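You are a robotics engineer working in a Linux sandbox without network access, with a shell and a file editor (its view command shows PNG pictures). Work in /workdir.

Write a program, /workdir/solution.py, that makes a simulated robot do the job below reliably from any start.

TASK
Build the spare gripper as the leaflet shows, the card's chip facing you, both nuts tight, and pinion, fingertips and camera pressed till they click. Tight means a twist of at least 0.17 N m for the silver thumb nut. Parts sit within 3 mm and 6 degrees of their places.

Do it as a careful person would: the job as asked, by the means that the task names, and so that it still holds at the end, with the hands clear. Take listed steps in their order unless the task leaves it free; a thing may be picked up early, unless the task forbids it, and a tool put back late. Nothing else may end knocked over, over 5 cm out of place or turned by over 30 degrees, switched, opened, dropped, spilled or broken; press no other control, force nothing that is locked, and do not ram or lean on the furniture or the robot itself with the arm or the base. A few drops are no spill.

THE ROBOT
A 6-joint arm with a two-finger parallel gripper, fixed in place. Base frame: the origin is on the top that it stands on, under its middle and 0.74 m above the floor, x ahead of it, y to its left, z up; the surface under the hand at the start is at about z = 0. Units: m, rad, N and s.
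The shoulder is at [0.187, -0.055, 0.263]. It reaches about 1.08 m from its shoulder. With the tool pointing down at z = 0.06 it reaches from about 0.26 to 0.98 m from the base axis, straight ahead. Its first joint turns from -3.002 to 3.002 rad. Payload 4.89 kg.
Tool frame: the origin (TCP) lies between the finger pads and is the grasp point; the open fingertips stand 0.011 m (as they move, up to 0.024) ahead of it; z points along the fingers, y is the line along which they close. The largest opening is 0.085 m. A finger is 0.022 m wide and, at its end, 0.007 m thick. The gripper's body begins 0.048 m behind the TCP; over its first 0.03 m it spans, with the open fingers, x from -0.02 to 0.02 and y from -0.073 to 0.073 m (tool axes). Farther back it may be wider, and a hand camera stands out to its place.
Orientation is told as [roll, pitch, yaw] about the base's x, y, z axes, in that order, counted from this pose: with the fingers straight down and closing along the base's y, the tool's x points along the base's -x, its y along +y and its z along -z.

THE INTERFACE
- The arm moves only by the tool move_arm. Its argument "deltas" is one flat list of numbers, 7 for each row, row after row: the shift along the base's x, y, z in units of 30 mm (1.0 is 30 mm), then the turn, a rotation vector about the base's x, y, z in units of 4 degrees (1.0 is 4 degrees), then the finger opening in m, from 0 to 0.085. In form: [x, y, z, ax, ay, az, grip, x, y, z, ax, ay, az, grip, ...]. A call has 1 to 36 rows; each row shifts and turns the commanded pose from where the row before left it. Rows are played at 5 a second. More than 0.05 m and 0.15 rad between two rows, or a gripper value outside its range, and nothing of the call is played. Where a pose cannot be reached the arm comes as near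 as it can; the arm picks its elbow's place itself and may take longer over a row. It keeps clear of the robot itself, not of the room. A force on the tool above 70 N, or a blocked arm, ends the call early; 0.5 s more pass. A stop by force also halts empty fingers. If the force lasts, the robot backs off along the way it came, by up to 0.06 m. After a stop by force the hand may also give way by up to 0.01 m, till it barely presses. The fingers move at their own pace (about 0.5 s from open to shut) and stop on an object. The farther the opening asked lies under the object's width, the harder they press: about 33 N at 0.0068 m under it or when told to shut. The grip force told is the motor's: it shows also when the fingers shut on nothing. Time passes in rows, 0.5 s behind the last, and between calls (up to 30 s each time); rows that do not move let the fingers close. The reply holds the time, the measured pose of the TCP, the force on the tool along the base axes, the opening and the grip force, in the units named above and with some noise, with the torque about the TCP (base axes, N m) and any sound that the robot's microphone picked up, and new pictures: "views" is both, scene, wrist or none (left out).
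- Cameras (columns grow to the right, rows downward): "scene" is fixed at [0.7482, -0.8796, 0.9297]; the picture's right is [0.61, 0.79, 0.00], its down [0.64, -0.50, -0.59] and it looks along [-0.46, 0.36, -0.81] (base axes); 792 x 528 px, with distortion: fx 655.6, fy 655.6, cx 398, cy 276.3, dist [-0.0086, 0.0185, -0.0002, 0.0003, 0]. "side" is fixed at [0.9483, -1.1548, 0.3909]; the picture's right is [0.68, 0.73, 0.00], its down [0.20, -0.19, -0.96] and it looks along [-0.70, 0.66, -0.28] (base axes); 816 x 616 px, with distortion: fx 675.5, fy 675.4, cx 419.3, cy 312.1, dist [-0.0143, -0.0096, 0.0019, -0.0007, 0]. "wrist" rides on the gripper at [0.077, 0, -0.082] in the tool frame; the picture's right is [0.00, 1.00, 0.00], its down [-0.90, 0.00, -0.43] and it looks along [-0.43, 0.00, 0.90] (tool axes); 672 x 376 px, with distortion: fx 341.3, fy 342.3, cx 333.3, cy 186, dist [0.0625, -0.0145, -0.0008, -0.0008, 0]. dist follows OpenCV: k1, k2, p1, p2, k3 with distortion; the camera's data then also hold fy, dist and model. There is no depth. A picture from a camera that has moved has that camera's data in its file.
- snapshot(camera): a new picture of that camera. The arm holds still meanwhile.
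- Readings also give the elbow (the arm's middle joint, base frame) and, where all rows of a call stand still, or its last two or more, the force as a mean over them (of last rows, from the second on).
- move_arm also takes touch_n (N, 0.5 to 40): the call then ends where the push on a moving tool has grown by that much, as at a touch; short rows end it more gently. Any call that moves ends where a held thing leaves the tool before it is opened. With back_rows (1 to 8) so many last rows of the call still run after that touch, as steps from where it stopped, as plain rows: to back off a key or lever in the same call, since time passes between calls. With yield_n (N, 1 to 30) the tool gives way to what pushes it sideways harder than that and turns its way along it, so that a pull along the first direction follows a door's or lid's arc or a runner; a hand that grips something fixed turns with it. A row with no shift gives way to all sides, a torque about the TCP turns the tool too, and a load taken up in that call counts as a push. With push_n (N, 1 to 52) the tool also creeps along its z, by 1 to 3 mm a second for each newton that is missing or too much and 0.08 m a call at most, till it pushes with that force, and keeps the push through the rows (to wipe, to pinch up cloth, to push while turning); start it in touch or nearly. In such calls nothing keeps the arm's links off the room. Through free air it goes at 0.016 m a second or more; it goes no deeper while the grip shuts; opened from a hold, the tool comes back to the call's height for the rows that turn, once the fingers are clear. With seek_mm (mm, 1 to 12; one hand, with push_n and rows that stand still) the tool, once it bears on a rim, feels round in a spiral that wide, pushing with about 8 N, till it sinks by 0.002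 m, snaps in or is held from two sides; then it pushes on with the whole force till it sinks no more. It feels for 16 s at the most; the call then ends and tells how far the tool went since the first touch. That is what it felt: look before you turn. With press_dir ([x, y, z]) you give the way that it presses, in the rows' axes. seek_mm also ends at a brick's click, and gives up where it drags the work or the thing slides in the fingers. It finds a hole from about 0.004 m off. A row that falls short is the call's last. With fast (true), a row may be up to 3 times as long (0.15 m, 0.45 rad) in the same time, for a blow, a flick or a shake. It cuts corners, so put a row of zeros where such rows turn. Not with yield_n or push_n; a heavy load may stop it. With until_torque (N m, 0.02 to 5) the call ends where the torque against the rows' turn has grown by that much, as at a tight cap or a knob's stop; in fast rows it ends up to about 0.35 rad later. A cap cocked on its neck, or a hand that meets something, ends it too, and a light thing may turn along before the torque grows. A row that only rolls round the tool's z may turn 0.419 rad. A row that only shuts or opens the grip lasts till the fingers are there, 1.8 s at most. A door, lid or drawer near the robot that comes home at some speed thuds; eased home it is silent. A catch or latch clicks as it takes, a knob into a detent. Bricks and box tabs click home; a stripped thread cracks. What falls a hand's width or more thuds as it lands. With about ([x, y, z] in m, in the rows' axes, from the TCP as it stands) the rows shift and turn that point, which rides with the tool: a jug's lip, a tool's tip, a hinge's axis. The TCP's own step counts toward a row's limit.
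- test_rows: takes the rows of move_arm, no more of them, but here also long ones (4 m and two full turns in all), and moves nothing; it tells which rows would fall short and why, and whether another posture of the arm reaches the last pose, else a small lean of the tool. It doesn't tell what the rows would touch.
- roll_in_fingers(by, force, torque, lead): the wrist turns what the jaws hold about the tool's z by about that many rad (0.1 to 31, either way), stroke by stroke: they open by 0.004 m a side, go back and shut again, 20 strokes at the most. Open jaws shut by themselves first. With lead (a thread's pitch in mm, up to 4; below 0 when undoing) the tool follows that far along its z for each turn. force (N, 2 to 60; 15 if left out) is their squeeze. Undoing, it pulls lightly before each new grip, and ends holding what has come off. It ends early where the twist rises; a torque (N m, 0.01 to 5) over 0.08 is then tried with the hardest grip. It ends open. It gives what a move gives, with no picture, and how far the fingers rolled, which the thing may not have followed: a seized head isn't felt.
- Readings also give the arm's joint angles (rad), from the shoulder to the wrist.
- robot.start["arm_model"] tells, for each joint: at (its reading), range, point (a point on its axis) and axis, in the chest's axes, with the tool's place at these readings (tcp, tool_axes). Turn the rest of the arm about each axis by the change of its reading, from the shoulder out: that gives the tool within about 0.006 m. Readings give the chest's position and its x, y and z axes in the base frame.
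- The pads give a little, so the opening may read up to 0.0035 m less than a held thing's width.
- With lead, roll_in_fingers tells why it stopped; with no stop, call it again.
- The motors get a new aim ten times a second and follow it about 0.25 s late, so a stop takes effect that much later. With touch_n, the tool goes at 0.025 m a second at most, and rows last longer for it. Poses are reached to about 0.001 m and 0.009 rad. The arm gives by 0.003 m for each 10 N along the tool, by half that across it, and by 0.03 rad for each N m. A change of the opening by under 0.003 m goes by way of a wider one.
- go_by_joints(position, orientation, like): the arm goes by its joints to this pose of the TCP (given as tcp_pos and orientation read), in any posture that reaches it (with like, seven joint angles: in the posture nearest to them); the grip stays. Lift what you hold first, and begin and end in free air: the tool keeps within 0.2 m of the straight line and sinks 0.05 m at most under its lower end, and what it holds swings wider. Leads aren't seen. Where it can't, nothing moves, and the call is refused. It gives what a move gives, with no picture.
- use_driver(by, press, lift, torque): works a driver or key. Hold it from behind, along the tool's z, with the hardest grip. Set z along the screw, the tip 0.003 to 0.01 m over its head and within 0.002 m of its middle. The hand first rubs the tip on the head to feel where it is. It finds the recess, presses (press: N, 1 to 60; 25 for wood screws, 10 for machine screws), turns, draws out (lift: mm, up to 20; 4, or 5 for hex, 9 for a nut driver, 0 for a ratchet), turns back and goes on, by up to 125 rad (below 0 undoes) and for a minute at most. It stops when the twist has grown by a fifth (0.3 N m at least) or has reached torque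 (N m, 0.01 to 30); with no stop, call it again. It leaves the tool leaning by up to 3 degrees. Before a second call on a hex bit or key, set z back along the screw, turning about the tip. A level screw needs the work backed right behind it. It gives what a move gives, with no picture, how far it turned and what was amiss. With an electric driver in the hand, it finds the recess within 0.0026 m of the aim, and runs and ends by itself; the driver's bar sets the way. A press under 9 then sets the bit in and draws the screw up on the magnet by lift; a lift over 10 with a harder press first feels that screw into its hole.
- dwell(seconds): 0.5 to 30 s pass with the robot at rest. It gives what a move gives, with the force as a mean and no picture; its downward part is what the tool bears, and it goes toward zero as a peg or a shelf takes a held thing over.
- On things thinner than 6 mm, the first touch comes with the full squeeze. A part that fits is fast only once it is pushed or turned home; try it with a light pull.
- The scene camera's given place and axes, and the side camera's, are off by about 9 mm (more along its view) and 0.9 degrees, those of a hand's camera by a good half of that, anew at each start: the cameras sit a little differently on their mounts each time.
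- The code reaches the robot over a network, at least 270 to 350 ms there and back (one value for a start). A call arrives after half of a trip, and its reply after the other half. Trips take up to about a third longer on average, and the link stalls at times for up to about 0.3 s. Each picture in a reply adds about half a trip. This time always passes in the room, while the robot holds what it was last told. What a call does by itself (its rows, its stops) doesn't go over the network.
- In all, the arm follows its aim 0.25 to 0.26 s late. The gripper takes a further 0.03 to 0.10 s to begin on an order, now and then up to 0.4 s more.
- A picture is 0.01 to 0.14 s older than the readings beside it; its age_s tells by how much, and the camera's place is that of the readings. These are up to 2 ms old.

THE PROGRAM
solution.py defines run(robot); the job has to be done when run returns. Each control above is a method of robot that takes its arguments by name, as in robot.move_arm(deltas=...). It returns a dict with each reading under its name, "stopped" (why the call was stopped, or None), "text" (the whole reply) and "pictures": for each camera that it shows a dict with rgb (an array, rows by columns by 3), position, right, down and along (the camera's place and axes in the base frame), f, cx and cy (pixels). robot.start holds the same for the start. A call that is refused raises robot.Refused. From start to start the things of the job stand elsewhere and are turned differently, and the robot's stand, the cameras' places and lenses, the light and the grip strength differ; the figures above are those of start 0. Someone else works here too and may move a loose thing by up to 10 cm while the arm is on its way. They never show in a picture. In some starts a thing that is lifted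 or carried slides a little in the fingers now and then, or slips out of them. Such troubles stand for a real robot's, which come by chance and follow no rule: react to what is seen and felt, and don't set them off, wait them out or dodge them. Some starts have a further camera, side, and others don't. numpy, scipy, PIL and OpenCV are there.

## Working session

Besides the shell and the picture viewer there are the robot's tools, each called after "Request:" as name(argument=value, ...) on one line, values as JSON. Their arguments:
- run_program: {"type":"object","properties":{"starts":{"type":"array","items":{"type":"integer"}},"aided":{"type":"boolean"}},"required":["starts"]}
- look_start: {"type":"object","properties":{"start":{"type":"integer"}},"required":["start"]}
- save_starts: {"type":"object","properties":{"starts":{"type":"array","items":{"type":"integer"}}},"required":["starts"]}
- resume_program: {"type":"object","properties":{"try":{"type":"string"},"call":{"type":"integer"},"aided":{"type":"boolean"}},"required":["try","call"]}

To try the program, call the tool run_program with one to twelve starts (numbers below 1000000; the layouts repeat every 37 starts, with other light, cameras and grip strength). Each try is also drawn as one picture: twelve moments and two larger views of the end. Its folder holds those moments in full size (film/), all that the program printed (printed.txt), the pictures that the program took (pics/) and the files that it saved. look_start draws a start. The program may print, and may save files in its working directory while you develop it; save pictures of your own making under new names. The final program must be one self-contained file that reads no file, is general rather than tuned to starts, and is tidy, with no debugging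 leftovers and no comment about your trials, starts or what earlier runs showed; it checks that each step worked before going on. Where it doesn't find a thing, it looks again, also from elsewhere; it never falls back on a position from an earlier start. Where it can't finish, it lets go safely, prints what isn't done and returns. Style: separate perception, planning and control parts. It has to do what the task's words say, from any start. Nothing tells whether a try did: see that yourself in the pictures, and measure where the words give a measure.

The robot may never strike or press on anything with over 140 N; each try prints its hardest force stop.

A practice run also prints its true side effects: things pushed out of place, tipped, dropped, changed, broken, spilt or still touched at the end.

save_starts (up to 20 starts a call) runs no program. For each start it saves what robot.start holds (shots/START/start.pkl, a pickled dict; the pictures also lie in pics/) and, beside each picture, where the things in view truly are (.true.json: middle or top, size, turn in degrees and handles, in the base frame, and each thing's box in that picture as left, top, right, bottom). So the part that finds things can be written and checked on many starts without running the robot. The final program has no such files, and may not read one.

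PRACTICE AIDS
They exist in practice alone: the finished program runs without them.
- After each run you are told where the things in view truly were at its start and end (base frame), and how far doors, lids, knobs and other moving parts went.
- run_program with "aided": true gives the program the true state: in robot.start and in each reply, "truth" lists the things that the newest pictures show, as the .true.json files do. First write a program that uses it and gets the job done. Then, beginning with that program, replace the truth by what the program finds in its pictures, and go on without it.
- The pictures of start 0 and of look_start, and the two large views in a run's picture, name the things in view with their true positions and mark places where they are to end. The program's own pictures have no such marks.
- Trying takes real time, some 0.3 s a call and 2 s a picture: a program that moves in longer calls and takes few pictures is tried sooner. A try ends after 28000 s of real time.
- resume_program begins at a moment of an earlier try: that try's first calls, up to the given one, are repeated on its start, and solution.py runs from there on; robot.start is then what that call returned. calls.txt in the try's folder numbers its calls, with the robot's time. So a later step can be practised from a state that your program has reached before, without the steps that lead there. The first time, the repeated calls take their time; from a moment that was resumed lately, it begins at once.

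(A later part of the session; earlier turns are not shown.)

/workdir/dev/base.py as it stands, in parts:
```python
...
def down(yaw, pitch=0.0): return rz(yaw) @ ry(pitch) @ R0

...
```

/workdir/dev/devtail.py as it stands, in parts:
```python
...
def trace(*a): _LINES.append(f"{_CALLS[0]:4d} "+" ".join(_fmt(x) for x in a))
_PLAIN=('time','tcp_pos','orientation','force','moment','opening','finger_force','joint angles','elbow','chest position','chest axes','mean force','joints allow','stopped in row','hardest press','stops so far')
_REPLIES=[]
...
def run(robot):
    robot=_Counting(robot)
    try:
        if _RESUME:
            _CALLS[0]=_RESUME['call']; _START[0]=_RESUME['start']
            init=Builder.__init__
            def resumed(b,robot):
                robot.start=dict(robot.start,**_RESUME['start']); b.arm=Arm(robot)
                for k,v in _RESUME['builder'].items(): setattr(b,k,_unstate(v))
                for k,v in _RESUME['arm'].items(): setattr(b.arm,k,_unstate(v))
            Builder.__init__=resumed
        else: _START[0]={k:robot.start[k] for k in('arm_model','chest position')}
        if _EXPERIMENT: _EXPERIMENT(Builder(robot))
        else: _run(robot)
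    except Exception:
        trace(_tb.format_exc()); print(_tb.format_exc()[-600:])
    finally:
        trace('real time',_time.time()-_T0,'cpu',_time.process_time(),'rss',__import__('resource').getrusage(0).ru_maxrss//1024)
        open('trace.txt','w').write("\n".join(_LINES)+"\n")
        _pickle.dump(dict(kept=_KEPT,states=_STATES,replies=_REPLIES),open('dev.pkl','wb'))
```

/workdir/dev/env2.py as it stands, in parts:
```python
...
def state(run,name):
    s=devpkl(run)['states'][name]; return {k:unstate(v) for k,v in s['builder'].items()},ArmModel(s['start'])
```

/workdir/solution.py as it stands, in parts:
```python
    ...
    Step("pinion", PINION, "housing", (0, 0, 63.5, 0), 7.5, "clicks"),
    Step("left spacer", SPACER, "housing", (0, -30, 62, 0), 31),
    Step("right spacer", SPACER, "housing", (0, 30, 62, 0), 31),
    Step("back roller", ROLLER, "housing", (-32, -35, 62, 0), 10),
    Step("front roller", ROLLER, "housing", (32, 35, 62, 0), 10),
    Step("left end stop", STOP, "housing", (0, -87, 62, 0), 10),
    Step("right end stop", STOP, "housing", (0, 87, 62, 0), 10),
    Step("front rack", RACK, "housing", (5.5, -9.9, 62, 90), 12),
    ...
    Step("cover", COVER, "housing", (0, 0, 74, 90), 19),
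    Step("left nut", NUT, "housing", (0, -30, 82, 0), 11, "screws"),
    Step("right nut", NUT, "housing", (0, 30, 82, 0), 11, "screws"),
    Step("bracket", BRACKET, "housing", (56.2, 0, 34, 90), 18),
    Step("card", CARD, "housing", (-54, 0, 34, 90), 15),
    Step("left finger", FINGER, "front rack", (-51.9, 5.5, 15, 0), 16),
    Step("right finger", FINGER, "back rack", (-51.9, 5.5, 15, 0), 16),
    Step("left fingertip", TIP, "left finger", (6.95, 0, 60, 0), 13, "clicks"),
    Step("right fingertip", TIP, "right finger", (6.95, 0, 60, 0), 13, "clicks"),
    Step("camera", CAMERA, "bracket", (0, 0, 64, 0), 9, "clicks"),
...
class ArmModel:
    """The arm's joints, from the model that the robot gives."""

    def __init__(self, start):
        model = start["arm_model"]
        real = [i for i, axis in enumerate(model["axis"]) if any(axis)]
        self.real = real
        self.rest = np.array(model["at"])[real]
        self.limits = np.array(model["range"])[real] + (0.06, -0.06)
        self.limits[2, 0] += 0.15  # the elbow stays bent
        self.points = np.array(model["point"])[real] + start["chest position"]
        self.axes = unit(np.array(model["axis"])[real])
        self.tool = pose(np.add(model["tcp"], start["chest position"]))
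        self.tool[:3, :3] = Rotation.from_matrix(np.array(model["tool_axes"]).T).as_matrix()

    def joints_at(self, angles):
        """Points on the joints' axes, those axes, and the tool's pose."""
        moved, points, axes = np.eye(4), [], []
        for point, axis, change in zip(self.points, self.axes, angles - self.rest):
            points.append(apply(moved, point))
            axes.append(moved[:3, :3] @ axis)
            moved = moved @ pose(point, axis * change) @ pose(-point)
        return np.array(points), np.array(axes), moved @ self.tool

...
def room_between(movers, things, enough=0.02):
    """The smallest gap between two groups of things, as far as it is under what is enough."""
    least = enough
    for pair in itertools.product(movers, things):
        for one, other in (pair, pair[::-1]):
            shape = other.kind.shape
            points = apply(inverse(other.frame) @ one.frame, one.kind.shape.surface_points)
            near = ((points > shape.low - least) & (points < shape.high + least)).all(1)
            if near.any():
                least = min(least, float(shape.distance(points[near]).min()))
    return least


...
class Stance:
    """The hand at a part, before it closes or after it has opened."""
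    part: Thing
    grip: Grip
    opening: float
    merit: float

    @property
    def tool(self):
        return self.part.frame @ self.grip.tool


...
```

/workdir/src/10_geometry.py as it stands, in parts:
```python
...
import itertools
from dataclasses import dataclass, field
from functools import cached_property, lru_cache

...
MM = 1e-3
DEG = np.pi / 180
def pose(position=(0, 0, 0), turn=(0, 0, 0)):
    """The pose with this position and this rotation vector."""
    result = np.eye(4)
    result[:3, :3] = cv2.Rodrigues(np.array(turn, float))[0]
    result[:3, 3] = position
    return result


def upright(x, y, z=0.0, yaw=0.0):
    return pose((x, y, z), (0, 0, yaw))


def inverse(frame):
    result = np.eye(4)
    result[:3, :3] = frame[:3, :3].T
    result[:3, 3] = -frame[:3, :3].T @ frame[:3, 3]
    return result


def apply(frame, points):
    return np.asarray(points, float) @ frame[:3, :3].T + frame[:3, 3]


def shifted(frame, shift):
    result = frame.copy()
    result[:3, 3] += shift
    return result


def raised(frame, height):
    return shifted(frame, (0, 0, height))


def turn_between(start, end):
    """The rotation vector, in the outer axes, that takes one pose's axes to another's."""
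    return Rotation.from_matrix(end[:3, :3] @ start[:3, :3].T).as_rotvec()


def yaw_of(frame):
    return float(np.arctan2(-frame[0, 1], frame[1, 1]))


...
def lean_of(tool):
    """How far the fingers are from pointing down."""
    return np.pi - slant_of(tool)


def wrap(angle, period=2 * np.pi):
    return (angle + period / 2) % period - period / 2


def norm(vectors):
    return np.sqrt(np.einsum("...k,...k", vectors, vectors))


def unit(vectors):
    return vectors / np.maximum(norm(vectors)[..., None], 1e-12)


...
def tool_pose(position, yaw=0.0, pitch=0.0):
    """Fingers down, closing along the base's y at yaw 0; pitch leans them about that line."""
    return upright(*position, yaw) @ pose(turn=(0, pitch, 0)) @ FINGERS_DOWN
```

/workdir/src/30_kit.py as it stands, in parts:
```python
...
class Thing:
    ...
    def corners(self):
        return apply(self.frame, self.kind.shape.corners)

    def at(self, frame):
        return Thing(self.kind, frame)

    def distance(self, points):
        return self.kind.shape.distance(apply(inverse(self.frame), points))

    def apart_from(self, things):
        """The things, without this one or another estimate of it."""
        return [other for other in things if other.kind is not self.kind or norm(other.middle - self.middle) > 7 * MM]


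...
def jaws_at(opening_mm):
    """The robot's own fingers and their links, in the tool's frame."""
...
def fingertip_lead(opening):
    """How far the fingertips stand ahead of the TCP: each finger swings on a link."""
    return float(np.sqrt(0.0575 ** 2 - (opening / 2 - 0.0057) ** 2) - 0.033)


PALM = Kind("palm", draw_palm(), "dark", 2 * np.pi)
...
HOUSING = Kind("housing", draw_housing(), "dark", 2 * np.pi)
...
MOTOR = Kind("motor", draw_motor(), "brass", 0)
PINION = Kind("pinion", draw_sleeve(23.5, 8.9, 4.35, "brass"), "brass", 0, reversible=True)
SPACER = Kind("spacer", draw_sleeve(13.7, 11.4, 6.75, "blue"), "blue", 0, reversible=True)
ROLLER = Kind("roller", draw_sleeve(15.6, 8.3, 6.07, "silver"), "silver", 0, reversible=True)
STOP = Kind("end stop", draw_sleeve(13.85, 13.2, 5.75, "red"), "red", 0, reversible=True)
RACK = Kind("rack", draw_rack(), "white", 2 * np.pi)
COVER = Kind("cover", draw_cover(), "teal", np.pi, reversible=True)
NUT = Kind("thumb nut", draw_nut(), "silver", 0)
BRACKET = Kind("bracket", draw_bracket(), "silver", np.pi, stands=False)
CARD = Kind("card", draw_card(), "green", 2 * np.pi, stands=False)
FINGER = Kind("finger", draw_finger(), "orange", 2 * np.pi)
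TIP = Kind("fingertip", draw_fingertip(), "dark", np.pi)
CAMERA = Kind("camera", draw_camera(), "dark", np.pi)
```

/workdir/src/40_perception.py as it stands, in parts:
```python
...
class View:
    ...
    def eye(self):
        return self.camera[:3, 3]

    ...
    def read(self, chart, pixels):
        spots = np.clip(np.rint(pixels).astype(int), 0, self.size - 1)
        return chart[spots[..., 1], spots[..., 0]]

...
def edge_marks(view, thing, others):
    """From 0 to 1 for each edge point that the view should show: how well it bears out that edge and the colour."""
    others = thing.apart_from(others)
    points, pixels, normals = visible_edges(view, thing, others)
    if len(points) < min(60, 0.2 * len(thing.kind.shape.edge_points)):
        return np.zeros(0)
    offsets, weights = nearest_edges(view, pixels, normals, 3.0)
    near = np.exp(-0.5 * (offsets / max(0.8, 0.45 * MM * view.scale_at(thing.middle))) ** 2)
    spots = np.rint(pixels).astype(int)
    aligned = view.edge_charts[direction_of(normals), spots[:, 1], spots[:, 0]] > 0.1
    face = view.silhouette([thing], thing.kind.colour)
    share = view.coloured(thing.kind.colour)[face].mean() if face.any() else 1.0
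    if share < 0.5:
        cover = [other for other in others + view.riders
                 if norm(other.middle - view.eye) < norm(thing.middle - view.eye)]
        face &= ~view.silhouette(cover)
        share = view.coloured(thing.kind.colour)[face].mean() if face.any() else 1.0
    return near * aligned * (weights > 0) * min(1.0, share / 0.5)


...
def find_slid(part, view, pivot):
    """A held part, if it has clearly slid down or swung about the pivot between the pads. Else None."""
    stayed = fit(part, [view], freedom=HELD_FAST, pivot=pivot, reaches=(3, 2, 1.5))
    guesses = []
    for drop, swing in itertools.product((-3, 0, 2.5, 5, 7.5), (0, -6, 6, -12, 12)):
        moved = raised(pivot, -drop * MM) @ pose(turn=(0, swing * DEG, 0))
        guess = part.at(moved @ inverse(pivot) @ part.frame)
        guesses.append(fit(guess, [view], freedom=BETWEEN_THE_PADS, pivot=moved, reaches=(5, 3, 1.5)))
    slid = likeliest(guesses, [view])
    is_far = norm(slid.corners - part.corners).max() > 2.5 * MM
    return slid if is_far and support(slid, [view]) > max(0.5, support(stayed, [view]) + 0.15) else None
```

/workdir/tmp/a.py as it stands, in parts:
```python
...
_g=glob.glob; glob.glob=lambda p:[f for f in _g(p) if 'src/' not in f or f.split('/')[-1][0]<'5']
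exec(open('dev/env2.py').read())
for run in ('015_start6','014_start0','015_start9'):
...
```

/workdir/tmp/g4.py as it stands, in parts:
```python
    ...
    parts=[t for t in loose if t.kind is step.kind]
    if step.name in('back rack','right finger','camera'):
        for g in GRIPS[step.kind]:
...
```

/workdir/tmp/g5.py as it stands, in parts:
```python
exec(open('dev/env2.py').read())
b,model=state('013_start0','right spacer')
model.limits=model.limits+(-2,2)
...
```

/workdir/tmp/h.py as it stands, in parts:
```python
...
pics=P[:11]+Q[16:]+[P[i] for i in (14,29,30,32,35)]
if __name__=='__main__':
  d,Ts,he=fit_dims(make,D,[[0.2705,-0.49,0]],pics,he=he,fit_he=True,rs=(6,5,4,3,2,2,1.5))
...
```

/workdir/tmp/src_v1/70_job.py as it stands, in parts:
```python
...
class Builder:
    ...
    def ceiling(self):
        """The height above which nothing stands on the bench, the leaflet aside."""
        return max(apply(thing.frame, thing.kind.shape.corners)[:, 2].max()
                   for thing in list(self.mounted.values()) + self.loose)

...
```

```bash
cd /workdir && python3 - <<'E'
p='src/40_perception.py'; s=open(p).read()
s=s.replace("min(60, 0.2 * len(thing.kind.shape.edge_points))","min(30, 0.15 * len(thing.kind.shape.edge_points))")
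s=s.replace("norm(slid.corners - part.corners).max() > 2.5 * MM","norm(slid.corners - part.corners).max() > 3.5 * MM")
open(p,'w').write(s)
E
cat > src/50_planning.py <<'E'
# ======================================================================================
# Planning: the leaflet's steps, and what is known of the bench
# ======================================================================================

@dataclass(eq=False)
class Step:
    name: str
    kind: Kind
    place: tuple  # x, y, z (mm) and yaw (degrees) in the housing's frame
    depth: float  # how far (mm) the part goes down its pin or into its socket
    fixing: str = "sits"
    reach: float = 1.0  # how near (mm) to the part's foot the fingertips may go there
    side: str = None  # the rack that the part slides with


STEPS = [
    Step("motor", MOTOR, (0, 0, 34, 0), 10, reach=11),
    Step("pinion", PINION, (0, 0, 63.5, 0), 7.5, "clicks"),
    Step("left spacer", SPACER, (0, -30, 62, 0), 31),
    Step("right spacer", SPACER, (0, 30, 62, 0), 31),
    Step("back roller", ROLLER, (-32, -35, 62, 0), 10),
    Step("front roller", ROLLER, (32, 35, 62, 0), 10),
    Step("left end stop", STOP, (0, -87, 62, 0), 10),
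    Step("right end stop", STOP, (0, 87, 62, 0), 10),
    Step("left rack", RACK, (5.5, -9.7, 62, 90), 12, side="left"),
    Step("right rack", RACK, (-5.5, 9.7, 62, -90), 12, side="right"),
    Step("cover", COVER, (0, 0, 74, 90), 19),
    Step("left nut", NUT, (0, -30, 82, 0), 11, "screws", reach=4),
    Step("right nut", NUT, (0, 30, 82, 0), 11, "screws", reach=4),
    Step("bracket", BRACKET, (56.2, 0, 34, 90), 18),
    Step("card", CARD, (-54, 0, 34, 90), 15, reach=29),
    Step("left finger", FINGER, (0, -61.6, 77, 90), 16, side="left"),
    Step("right finger", FINGER, (0, 61.6, 77, -90), 16, side="right"),
    Step("left fingertip", TIP, (0, -54.65, 136, 90), 14, "clicks", side="left"),
    Step("right fingertip", TIP, (0, 54.65, 136, 90), 14, "clicks", side="right"),
    Step("camera", CAMERA, (56.2, 0, 97, 90), 10, "clicks"),
]
THREAD_LENGTH = 6 * MM  # a nut that is set on its stud stands this far above its seat
THREAD_PITCH_MM = 1.0
NUT_TORQUE = 0.25


@dataclass
class World:
    housing: Thing = None
    done: list = field(default_factory=list)  # the names of the finished steps
    slides: dict = field(default_factory=lambda: {"left": 0.0, "right": 0.0})  # each rack's way from its place
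    loose: list = field(default_factory=list)
    scenery: list = field(default_factory=list)

    def goal(self, step):
        """The step's part in its place, with its rack as it stands now."""
        x, y, z = np.array(step.place[:3]) * MM
        local = upright(x, y + self.slides.get(step.side, 0.0), z, step.place[3] * DEG)
        return Thing(step.kind, self.housing.frame @ local)

    def mounted(self, side=None):
        return [self.goal(step) for step in STEPS if step.name in self.done and side in (None, step.side)]

    @property
    def things(self):
        return ([self.housing] if self.housing else []) + self.mounted() + self.loose + self.scenery

    @property
    def ceiling(self):
        """The height above which nothing stands on the bench, the leaflet aside."""
        return max([HOUSING.shape.high[2]] + [thing.corners[:, 2].max() for thing in self.mounted() + self.loose])

    def free_spot(self):
        """The roomiest place on the bench in front of the housing."""
        grid = itertools.product(np.arange(0.0, 0.17, 0.02), np.arange(-0.24, 0.25, 0.02), (0.01,))
        spots = apply(self.housing.frame, list(grid))
        room = np.min([thing.distance(spots) for thing in self.things], axis=0)
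        return spots[np.argmax(np.minimum(room, 0.09) - 0.1 * abs(norm(spots[:, :2]) - 0.62)), :2]


# ======================================================================================
# Planning: poses that keep hand and arm clear
# ======================================================================================

class ArmModel:
    """The arm's joints, from the model that the robot gives."""

    def __init__(self, start):
        model = start["arm_model"]
        real = [i for i, axis in enumerate(model["axis"]) if any(axis)]
        self.rest = np.array(model["at"])[real]
        self.limits = np.array(model["range"])[real] + (0.1, -0.1)
        self.limits[2, 0] += 0.11  # the elbow stays bent
        self.points = np.array(model["point"])[real] + start["chest position"]
        self.axes = unit(np.array(model["axis"])[real])
        self.tool = pose(np.add(model["tcp"], start["chest position"]))
        self.tool[:3, :3] = Rotation.from_matrix(np.array(model["tool_axes"]).T).as_matrix()

    def joints_at(self, angles):
        """Points on the joints' axes, those axes, and the tool's pose."""
        moved, points, axes = np.eye(4), [], []
        for point, axis, change in zip(self.points, self.axes, angles - self.rest):
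            points.append(apply(moved, point))
            axes.append(moved[:3, :3] @ axis)
            turn = pose(turn=axis * change)
            moved = moved @ shifted(turn, point - apply(turn, point))
        return np.array(points), np.array(axes), moved @ self.tool

    def angles_for(self, tool):
        """The joint angles for a tool pose, in the posture of the start and whatever their limits; or None."""
        bearings = [np.arctan2(*(frame[:2, 3] - self.points[0, :2])[::-1]) for frame in (self.tool, tool)]
        angles = self.rest.copy()
        angles[0] += wrap(bearings[1] - bearings[0])
        angles[-1] += wrap(bearings[1] - bearings[0] - yaw_of(tool) + yaw_of(self.tool))
        for _ in range(20):
            points, axes, reached = self.joints_at(angles)
            error = np.r_[tool[:3, 3] - reached[:3, 3], turn_between(reached, tool)]
            if norm(error) < 1e-3:
                return np.r_[angles[:-1], wrap(angles[-1])]
            step = np.linalg.lstsq(np.c_[np.cross(axes, reached[:3, 3] - points), axes].T, error, rcond=None)[0]
            angles += step / max(1.0, abs(step).max() / 0.4)
        return None

    def solve(self, tool, things=()):
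        """The joint angles for a tool pose. None if it is out of reach, or the arm would be too near the things."""
        angles = self.angles_for(tool)
        if angles is None or ((angles < self.limits[:, 0]) | (angles > self.limits[:, 1])).any():
            return None
        joints = self.joints_at(angles)[0][2:]
        spine = np.vstack([np.linspace(start - 0.02 * unit(end - start), end, 20)
                           for start, end in zip(joints, joints[1:])])
        near = [thing for thing in things if norm(spine - thing.middle).min() < thing.kind.shape.radius + 0.05]
        return angles if min([spine[:, 2].min()] + [thing.distance(spine).min() for thing in near]) > 0.05 else None

    def spin(self, start, end):
        """The turn about the vertical that takes the hand from one pose to another within the wrist's range."""
        direct = wrap(yaw_of(end) - yaw_of(start))
        before, after = self.angles_for(start), self.angles_for(end)
        if before is None or after is None or abs(direct) + norm(end[:2, 3] - start[:2, 3]) < 0.05:
            return direct
        change = after - before
        return direct + 2 * np.pi * round((change[0] - change[-1] - direct) / (2 * np.pi))


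def hand_at(tool, opening):
    return [Thing(jaws_at(round(opening / MM)), tool), Thing(PALM, tool)]


def lowest(things):
    return min(thing.corners[:, 2].min() for thing in things)


def room_between(movers, things, enough):
    """The smallest gap between two groups of things, as far as it is under what is enough."""
    least = enough
    for pair in itertools.product(movers, things):
        if norm(pair[0].middle - pair[1].middle) > pair[0].kind.shape.radius + pair[1].kind.shape.radius + least:
            continue
        for one, other in (pair, pair[::-1]):
            shape = other.kind.shape
            points = apply(inverse(other.frame) @ one.frame, one.kind.shape.surface_points)
            near = ((points > shape.low - least) & (points < shape.high + least)).all(1)
            if near.any():
                least = min(least, float(shape.distance(points[near]).min()))
    return least


def overhead(tool, hang, ceiling):
    """The pose above the tool's at which what hangs so far below the TCP clears the ceiling."""
    return raised(tool, max(0.0, ceiling + 0.02 + hang - tool[2, 3]))


def blend(start, end, spin, share):
    """A pose on the straight way between two, turning by spin about the vertical."""
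    rest = turn_between(start, upright(0, 0, 0, -spin) @ end)
    frame = upright(0, 0, 0, share * spin) @ pose(turn=share * rest) @ start
    frame[:3, 3] = start[:3, 3] + share * (end[:3, 3] - start[:3, 3])
    return frame


def course(start, end, spin=0.0, longest=0.04, softly=True):
    """The poses of a straight move, with short steps at its ends."""
    turn = abs(spin) + norm(turn_between(start, upright(0, 0, 0, -spin) @ end))
    length = max(norm(end[:3, 3] - start[:3, 3]), 0.3 * turn, 1e-6)
    poses, done = [], 0.0
    while done < length:
        done += min(longest, 0.35 * done + 1.5 * MM, 0.5 * (length - done) + (0.4 if softly else 4) * MM)
        poses.append(blend(start, end, spin, min(1.0, done / length)))
    return poses


def route(model, world, start, end, carried):
    """The poses by which the hand goes up, across and down. carried(tool) gives the hand and its load at a pose."""
    def across(stops):
        return [blend(first, second, spin, share) for first, second in zip(stops, stops[1:])
                for spin in [model.spin(first, second)] for share in np.linspace(0, 1, 8)]

    def lifted(stops):
        hang = max(tool[2, 3] - lowest(carried(tool)) for tool in across(stops))
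        return [overhead(tool, hang, world.ceiling) for tool in stops]

    stops = lifted([start, end])
    if world.housing and not all(model.solve(tool, world.scenery) is not None
                                 and room_between(carried(tool), world.scenery, 0.01) > 4 * MM
                                 for tool in across(stops)[1:-1]):
        middle = apply(world.housing.frame, (0.1, 0, 0))
        stops = lifted([start] + [tool_pose(middle, yaw_of(tool)) for tool in (start, end)] + [end])
    return stops + [end]


def viewpoints(model, mount, target, distance, angles, things):
    """Free tool poses, with the given yaws and leans, at which the wrist camera looks at a point."""
    for yaw, lean in angles:
        tool = tool_pose((0, 0, 0), yaw, lean)
        for further in (0.0, 0.04, 0.08):
            placed = shifted(tool, target - apply(tool @ mount, (0, 0, distance + further)))
            hand = hand_at(placed, WIDE_OPEN)
            if lowest(hand) > 0.03 and room_between(hand, things, 0.02) > 0.015:
                if model.solve(placed, things) is not None:
                    yield placed
                    break


# ======================================================================================
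# Planning: grips, and ways to take a part from where it lies to where it should be
# ======================================================================================

WIDE_OPEN = 0.085
PAD_HALF_WIDTH = 11 * MM
PAD_ENGAGED = 19 * MM  # no more of the pads' length is used
MOST_LEAN = 61 * DEG
SET_DOWN_DROP = 6 * MM  # a part that is turned over may be let go this far above the bench
FIRM, BARE = 3 * MM, 0.7 * MM  # how far within the pads' rims a part should be, and must be


@dataclass(eq=False)
class Grip:
    kind: Kind
    width: float
    tool: np.ndarray  # in the part's frame
    contact: np.ndarray  # the middle of what the pads touch, in the part's frame
    merit: float = 0.0

    def part_at(self, tool):
        return Thing(self.kind, tool @ inverse(self.tool))

    def pivot_at(self, tool):
        """The contact, with the tool's axes."""
        return tool @ pose(apply(inverse(self.tool), self.contact))

    def as_seen(self, tool, part):
        """The grip with the part seen so: the pads leave it free only to slide and swing in their plane."""
        planned, seen = inverse(self.tool), inverse(tool) @ part.frame
        frame = pose(turn=turn_between(planned, seen) * (0, 1, 0)) @ planned
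        frame = shifted(frame, (apply(seen, self.contact) - apply(frame, self.contact)) * (1, 0, 1))
        return replace(self, tool=inverse(frame))

    def turned_round(self):
        half = upright(0, 0, 0, np.pi)
        return replace(self, tool=half @ self.tool, contact=apply(half, self.contact))


@dataclass(eq=False)
class Pinch:
    """Two opposite sides of a part that the pads can hold (in mm and degrees)."""
    kind: Kind
    width: float
    breadth: float  # 0 for a round side
    heights: tuple
    yaw: float = 0  # the pads close along the part's y, turned by this
    middle: tuple = (0, 0)
    on_a_shoulder: bool = False  # the part is wider below these sides
    merit: float = 0.0

    @cached_property
    def patch(self):
        """Points midway between the two sides."""
        grid = itertools.product(np.linspace(-0.5, 0.5, 1 + int(self.breadth)) * self.breadth, (0,),
                                 np.linspace(*self.heights, 24))
        return apply(upright(*self.middle, 0, self.yaw * DEG), list(grid)) * MM

    def attitudes(self):
        """The tool's axes, in the part's frame, for pads that come from all round."""
        flips = (0, 180) if self.kind.period > np.pi else (0,)
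        leans = range(-70, 71, 10) if self.on_a_shoulder else range(-180, 180, 10)
        return [tool_pose((0, 0, 0), (self.yaw + flip) * DEG, lean * DEG) for flip in flips for lean in leans]

    def grips(self, attitude, floors, least_hold):
        """Grips with these axes whose fingertips stay above the floors (planes in the part's frame)."""
        axes, middle, width = attitude[:3, :3], self.patch.mean(0), self.width * MM
        across, _, along = ((self.patch - middle) @ axes).T
        floors = np.array(floors + [(0, 0, 1, -(self.heights[0] + 1) * MM)] * self.on_a_shoulder)
        rim = np.array(list(itertools.product((-PAD_HALF_WIDTH, PAD_HALF_WIDTH), (-1, 1), (0,))))
        rim[:, 1] *= width / 2 + 10 * MM
        for aside in np.array([0, -3, 3, -6, 6, -10, 10, -15, 15]) * MM:
            inside = PAD_HALF_WIDTH - abs(across - aside)
            if inside.max() < least_hold:
                continue
            heights = (middle + (rim + (aside, 0, 0)) @ axes.T) @ floors[:, :3].T + floors[:, 3]
            deepest = min(along[inside > 0].min() + PAD_ENGAGED, (heights / -(floors[:, :3] @ axes[:, 2])).min())
            for tip in deepest - np.array([0, 3.5, 8]) * MM:
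                holds = np.minimum(inside, tip - along)
                if holds.max() >= least_hold:
                    tool = shifted(attitude, middle + axes @ (aside, 0, tip - fingertip_lead(width)))
                    merit = self.merit + (holds.max() - 0.3 * abs(aside) - 0.4 * (deepest - tip)) / (10 * MM)
                    yield Grip(self.kind, width, tool, self.patch[holds > 0].mean(0), merit)


PINCHES = [
    Pinch(MOTOR, 24.6, 0, (0, 27.5)),
    Pinch(PINION, 23.5, 0, (0, 8.9)),
    Pinch(SPACER, 13.7, 0, (0, 11.4)),
    Pinch(ROLLER, 15.6, 0, (0, 8.3)),
    Pinch(STOP, 13.85, 0, (0, 13.2)),
    Pinch(RACK, 11.6, 11.3, (14.6, 30.6), 90, (-56.9, 5.5), on_a_shoulder=True),
    Pinch(RACK, 34.4, 19.85, (0, 14.6), 0, (-57, -0.2), merit=-0.4),
    Pinch(RACK, 9.65, 30, (0, 9.6), 0, (-8, -12.6), merit=-0.6),
    Pinch(COVER, 55.7, 60, (0, 7.7)),
    Pinch(NUT, 23.9, 0, (6.6, 16.8)),
    Pinch(BRACKET, 17, 27.5, (59.2, 63.4)),
    Pinch(BRACKET, 27.5, 17, (59.2, 63.4), 90, merit=-0.3),
    Pinch(CARD, 35.8, 1.6, (0, 45.7), 90),
    Pinch(FINGER, 19.5, 16, (35, 59.35), 0, (5, 0)),
    Pinch(FINGER, 7.6, 13.4, (59.35, 72.6), 90, (6.95, 0), on_a_shoulder=True, merit=-0.1),
    Pinch(TIP, 15.7, 21.9, (0, 23.15), 90),
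    Pinch(TIP, 21.9, 15.7, (0, 23.15), merit=-0.1),
    Pinch(CAMERA, 23.1, 38.8, (0, 28.1)),
    Pinch(CAMERA, 38.8, 23.1, (9, 28.1), 90, merit=-0.3),
]


def symmetries(kind, round_step=15 * DEG):
    """The turns that leave a thing as it was."""
    turns = [upright(0, 0, 0, yaw) for yaw in np.arange(0, 2 * np.pi - 0.01, kind.period or round_step)]
    over = pose((0, 0, kind.shape.high[2]), (np.pi, 0, 0))
    return turns + [turn @ over for turn in turns if kind.reversible]


@dataclass(eq=False)
class Site:
    """Where a part lies or is to be put: the poses that count as the same, and how low the fingertips may go."""
    part: Thing
    frames: np.ndarray
    floor: float
    step: Step = None  # the step whose place this is

    def frames_for(self, attitude):
        """The poses at which a tool with these axes in the part's frame comes from above and closes level."""
        tools = self.frames @ attitude
        rolls = np.where(-tools[:, 2, 2] > np.cos(MOST_LEAN), abs(tools[:, 2, 1]), 1.0)
        return list(self.frames[rolls < min(rolls.min() + 0.02, 0.45)])

    def floor_in(self, frame):
        return frame[2] - (0, 0, 0, self.floor)


def site_of(part):
    thickness = np.ptp(part.corners[:, 2])
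    floor = max(0.0, lowest([part])) + min(MM, 0.1 * thickness)
    return Site(part, part.frame @ np.array(symmetries(part.kind)), floor)


def targets(world, step):
    """Where a part for the step may be put: its place, else a free spot, as nearly upright as can be."""
    kind, goal = step.kind, world.goal(step)
    yield Site(goal, goal.frame @ np.array(symmetries(kind)), goal.frame[2, 3] + step.reach * MM, step)
    for rest in sorted(kind.rests, key=slant_of)[0 if kind.stands else 1:]:
        centred = shifted(rest, (0, 0, SET_DOWN_DROP) - apply(rest, kind.shape.middle) * (1, 1, 0))
        spot = world.free_spot()
        frames = np.array([upright(*spot, 0, yaw) @ centred @ turn
                           for yaw in np.arange(0, 360, 30) * DEG for turn in symmetries(kind, np.pi)])
        yield Site(Thing(kind, frames[0]), frames, 2 * MM)


@dataclass(eq=False)
class Stance:
    """The hand at a part, before it closes or after it has opened."""
    site: Site
    part: Thing
    grip: Grip
    opening: float
    merit: float

    @property
    def tool(self):
        return self.part.frame @ self.grip.tool


PICK_GAPS, PUT_GAPS = (6 * MM, 3.5 * MM), (2.5 * MM,)
BEST_STANCE = 0.5


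def reachable(model, world, site, grip):
    """The site's poses at which the arm can come down with this grip, each with a merit for the wrist's slack."""
    things, ceiling = world.things, world.ceiling
    for frame in site.frames_for(grip.tool):
        tool = frame @ grip.tool
        angles = model.solve(tool, things)
        hang = tool[2, 3] - lowest([grip.part_at(tool)] + hand_at(tool, grip.width))
        if angles is not None and model.solve(overhead(tool, hang, ceiling), world.scenery) is not None:
            yield frame, -0.02 * angles[-1] ** 2


def stances(world, site, frames, grip, gaps):
    """The ways to put the hand round the part at these poses without touching anything, the best first."""
    others = site.part.apart_from(world.things)
    enough = gaps[0] + 2 * MM
    found = []
    for (frame, slack), gap in itertools.product(frames, gaps):
        tool, opening = frame @ grip.tool, grip.width + 2 * gap
        jaws, palm = hand_at(tool, opening)
        if lowest([jaws]) < -0.2 * MM or lowest([palm]) < 5 * MM:
            continue
        room = room_between([jaws, palm], others, min(enough, gap + 2 * MM))
        if room > 0.3 * MM:
            room = room_between(hand_at(raised(tool, 0.03), opening), others, room)
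        if room > 0.3 * MM:
            merit = BEST_STANCE * np.sqrt(room / enough) + slack
            found.append(Stance(site, site.part.at(frame), grip, opening, merit))
    return sorted(found, key=lambda stance: -stance.merit)


def best_first(entries):
    """Yields results by merit. An entry is (merit, result), or (highest merit, function giving more entries)."""
    queue, order = [], itertools.count()
    while True:
        for merit, item in entries:
            heapq.heappush(queue, (-merit, next(order), item))
        if not queue:
            return
        item = heapq.heappop(queue)[2]
        entries = item() if callable(item) else ()
        if not callable(item):
            yield item


def transfers(model, world, parts, target, least_hold):
    """Stances for picking up one of the parts so that it can be put at the target, the best first."""
    def with_grip(source, picks, puts, grip, merit):
        if room_between(hand_at(grip.tool, grip.width + 3 * MM), [Thing(grip.kind, np.eye(4))], MM) < 0.3 * MM:
            return []
        return [(merit + put.merit + pick.merit, pick) for put in stances(world, target, puts, grip, PUT_GAPS)[:1]
                for pick in stances(world, source, picks, grip, PICK_GAPS)[:4]]

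    def with_attitude(source, grips, cost):
        picks = list(reachable(model, world, source, grips[0]))
        puts = list(reachable(model, world, target, grips[0])) if picks else []
        if not puts:
            return []
        best = 2 * BEST_STANCE + sum(max(slack for _, slack in frames) for frames in (picks, puts))
        return [(grip.merit - cost + best, partial(with_grip, source, picks, puts, grip, grip.merit - cost))
                for grip in grips[:10]]

    entries = []
    for source, pinch in itertools.product(map(site_of, parts), PINCHES):
        for attitude in pinch.attitudes() if pinch.kind is source.part.kind else ():
            ends = [(site, frame) for site in (source, target) for frame in site.frames_for(attitude)[:1]]
            floors = [site.floor_in(frame) for site, frame in ends]
            grips = list(pinch.grips(attitude, floors, least_hold)) if len(ends) == 2 else []
            if grips:
                grips.sort(key=lambda grip: -grip.merit)
                leans = np.array([lean_of(frame @ attitude) for _, frame in ends])
                cost = (leans + leans ** 2).sum()
                entries.append((grips[0].merit - cost + 2 * BEST_STANCE, partial(with_attitude, source, grips, cost)))
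    return best_first(entries)


def picks_for(model, world, step):
    """Stances for picking up a part for the step: straight for its place if that can be, else for a free spot."""
    parts = [thing for thing in world.loose if thing.kind is step.kind]
    for least_hold in (FIRM, BARE) if step.kind.stands else (BARE,):
        for target in targets(world, step):
            yield from transfers(model, world, parts, target, least_hold)


def puts_for(model, world, sites, grip):
    """Stances for putting a held part down at the first of the sites that allows it."""
    for site in sites:
        yield from stances(world, site, list(reachable(model, world, site, grip)), grip, PUT_GAPS)[:4]


E
sed -i 's/^from dataclasses import dataclass, field/from dataclasses import dataclass, field, replace/; s/^from functools import cached_property, lru_cache/from functools import cached_property, lru_cache, partial/' src/10_geometry.py
mkdir -p tmp/old && mv src/60_arm.py src/70_job.py tmp/old/
cat > tmp/g6.py <<'E'
exec(open('dev/env2.py').read())
def world_of(run,name):
    b,model=state(run,name); return World(b['mounted']['housing'],[],loose=b['loose'],scenery=b['scenery']),model
def plan_all(w,model,verbose=True):
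  out=[]
  for step in STEPS:
    t0=time.time()
    if not any(t.kind is step.kind for t in w.loose): w.done.append(step.name); out.append(step.name+' absent'); continue
    pick=next(picks_for(model,w,step),None)
    if pick is None: out.append(step.name+' NONE'); w.loose.remove([t for t in w.loose if t.kind is step.kind][0]); w.done.append(step.name); continue
    w.loose.remove(pick.site.part)
    put=next(puts_for(model,w,targets(w,step),pick.grip))
    g=pick.grip; tip=apply(g.tool,(0,0,fingertip_lead(g.width)))*1000
    out.append(f"{step.name:16s} w{g.width*1000:.0f} tip{tip} m{g.merit:.2f} pick y{yaw_of(pick.tool)/DEG:.0f} l{lean_of(pick.tool)/DEG:.0f} {pick.merit:.2f} put {'goal' if put.site.step else 'BENCH'} y{yaw_of(put.tool)/DEG:.0f} {put.merit:.2f} {time.time()-t0:.1f}s")
    w.done.append(step.name)
  return out
if __name__=='__main__' and len(sys.argv)>1:
    w,model=world_of(sys.argv[1],'motor'); print('\n'.join(plan_all(w,model)))
E
export OMP_NUM_THREADS=1 OPENBLAS_NUM_THREADS=1; timeout 550 python3 tmp/g6.py 015_start6
```

```text
motor            w25 tip[-0.   0.  14.5] m0.96 pick y-75 l0 0.50 put goal y-75 0.50 1.1s
pinion           w24 tip[0.  0.  7.9] m0.79 pick y-75 l0 0.50 put goal y-75 0.43 1.4s
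left spacer      w14 tip[ 3.   0.  10.4] m0.71 pick y-75 l0 0.50 put goal y-90 0.30 3.2s
right spacer     w14 tip[-3.   0.  10.4] m0.71 pick y-30 l0 0.49 put goal y-90 0.30 1.6s
back roller      w16 tip[0.  0.  7.3] m0.73 pick y-75 l0 0.50 put goal y-45 0.29 3.0s
front roller     w16 tip[0. 0. 1.] m0.73 pick y-75 l0 0.50 put goal y-45 0.30 1.5s
left end stop    w14 tip[ 0.   0.  12.2] m1.10 pick y-30 l0 0.50 put goal y-75 0.30 2.1s
right end stop   w14 tip[ 0.   0.  12.2] m1.10 pick y-60 l0 0.50 put goal y-75 0.30 1.2s
left rack        w12 tip[-56.9   5.5  15.6] m1.05 pick y-155 l0 0.48 put goal y180 0.31 0.5s
right rack       w12 tip[-56.9   5.5  15.6] m1.05 pick y175 l0 0.44 put goal y-0 0.33 0.2s
cover            w56 tip[0.  0.  6.7] m0.67 pick y-88 l0 0.50 put goal y-90 0.50 0.4s
left nut         w24 tip[0. 0. 4.] m1.10 pick y-60 l0 0.50 put goal y-75 0.50 1.3s
right nut        w24 tip[0. 0. 4.] m1.10 pick y-60 l0 0.50 put goal y-75 0.50 0.7s
bracket          w17 tip[ 0.   0.  44.4] m1.05 pick y-123 l0 0.49 put goal y-90 0.46 0.2s
card             w36 tip[-0. -0. 29.] m1.02 pick y-36 l0 0.48 put goal y180 0.29 0.3s
left finger      w20 tip[ 5.   0.  40.4] m1.10 pick y-88 l0 0.50 put goal y-90 0.50 0.2s
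right finger     w20 tip[ 5.   0.  40.4] m1.10 pick y56 l0 0.32 put goal y-90 0.50 0.2s
left fingertip   w16 tip[ 0.  -0.   4.2] m1.05 pick y-2 l0 0.47 put goal y-0 0.43 0.2s
right fingertip  w16 tip[ 0.  -0.   4.2] m1.05 pick y-154 l0 0.46 put goal y-0 0.43 0.2s
camera           w23 tip[-0.5  0.  11.2] m1.10 pick y-69 l10 0.50 put goal y-90 0.50 0.2s
```

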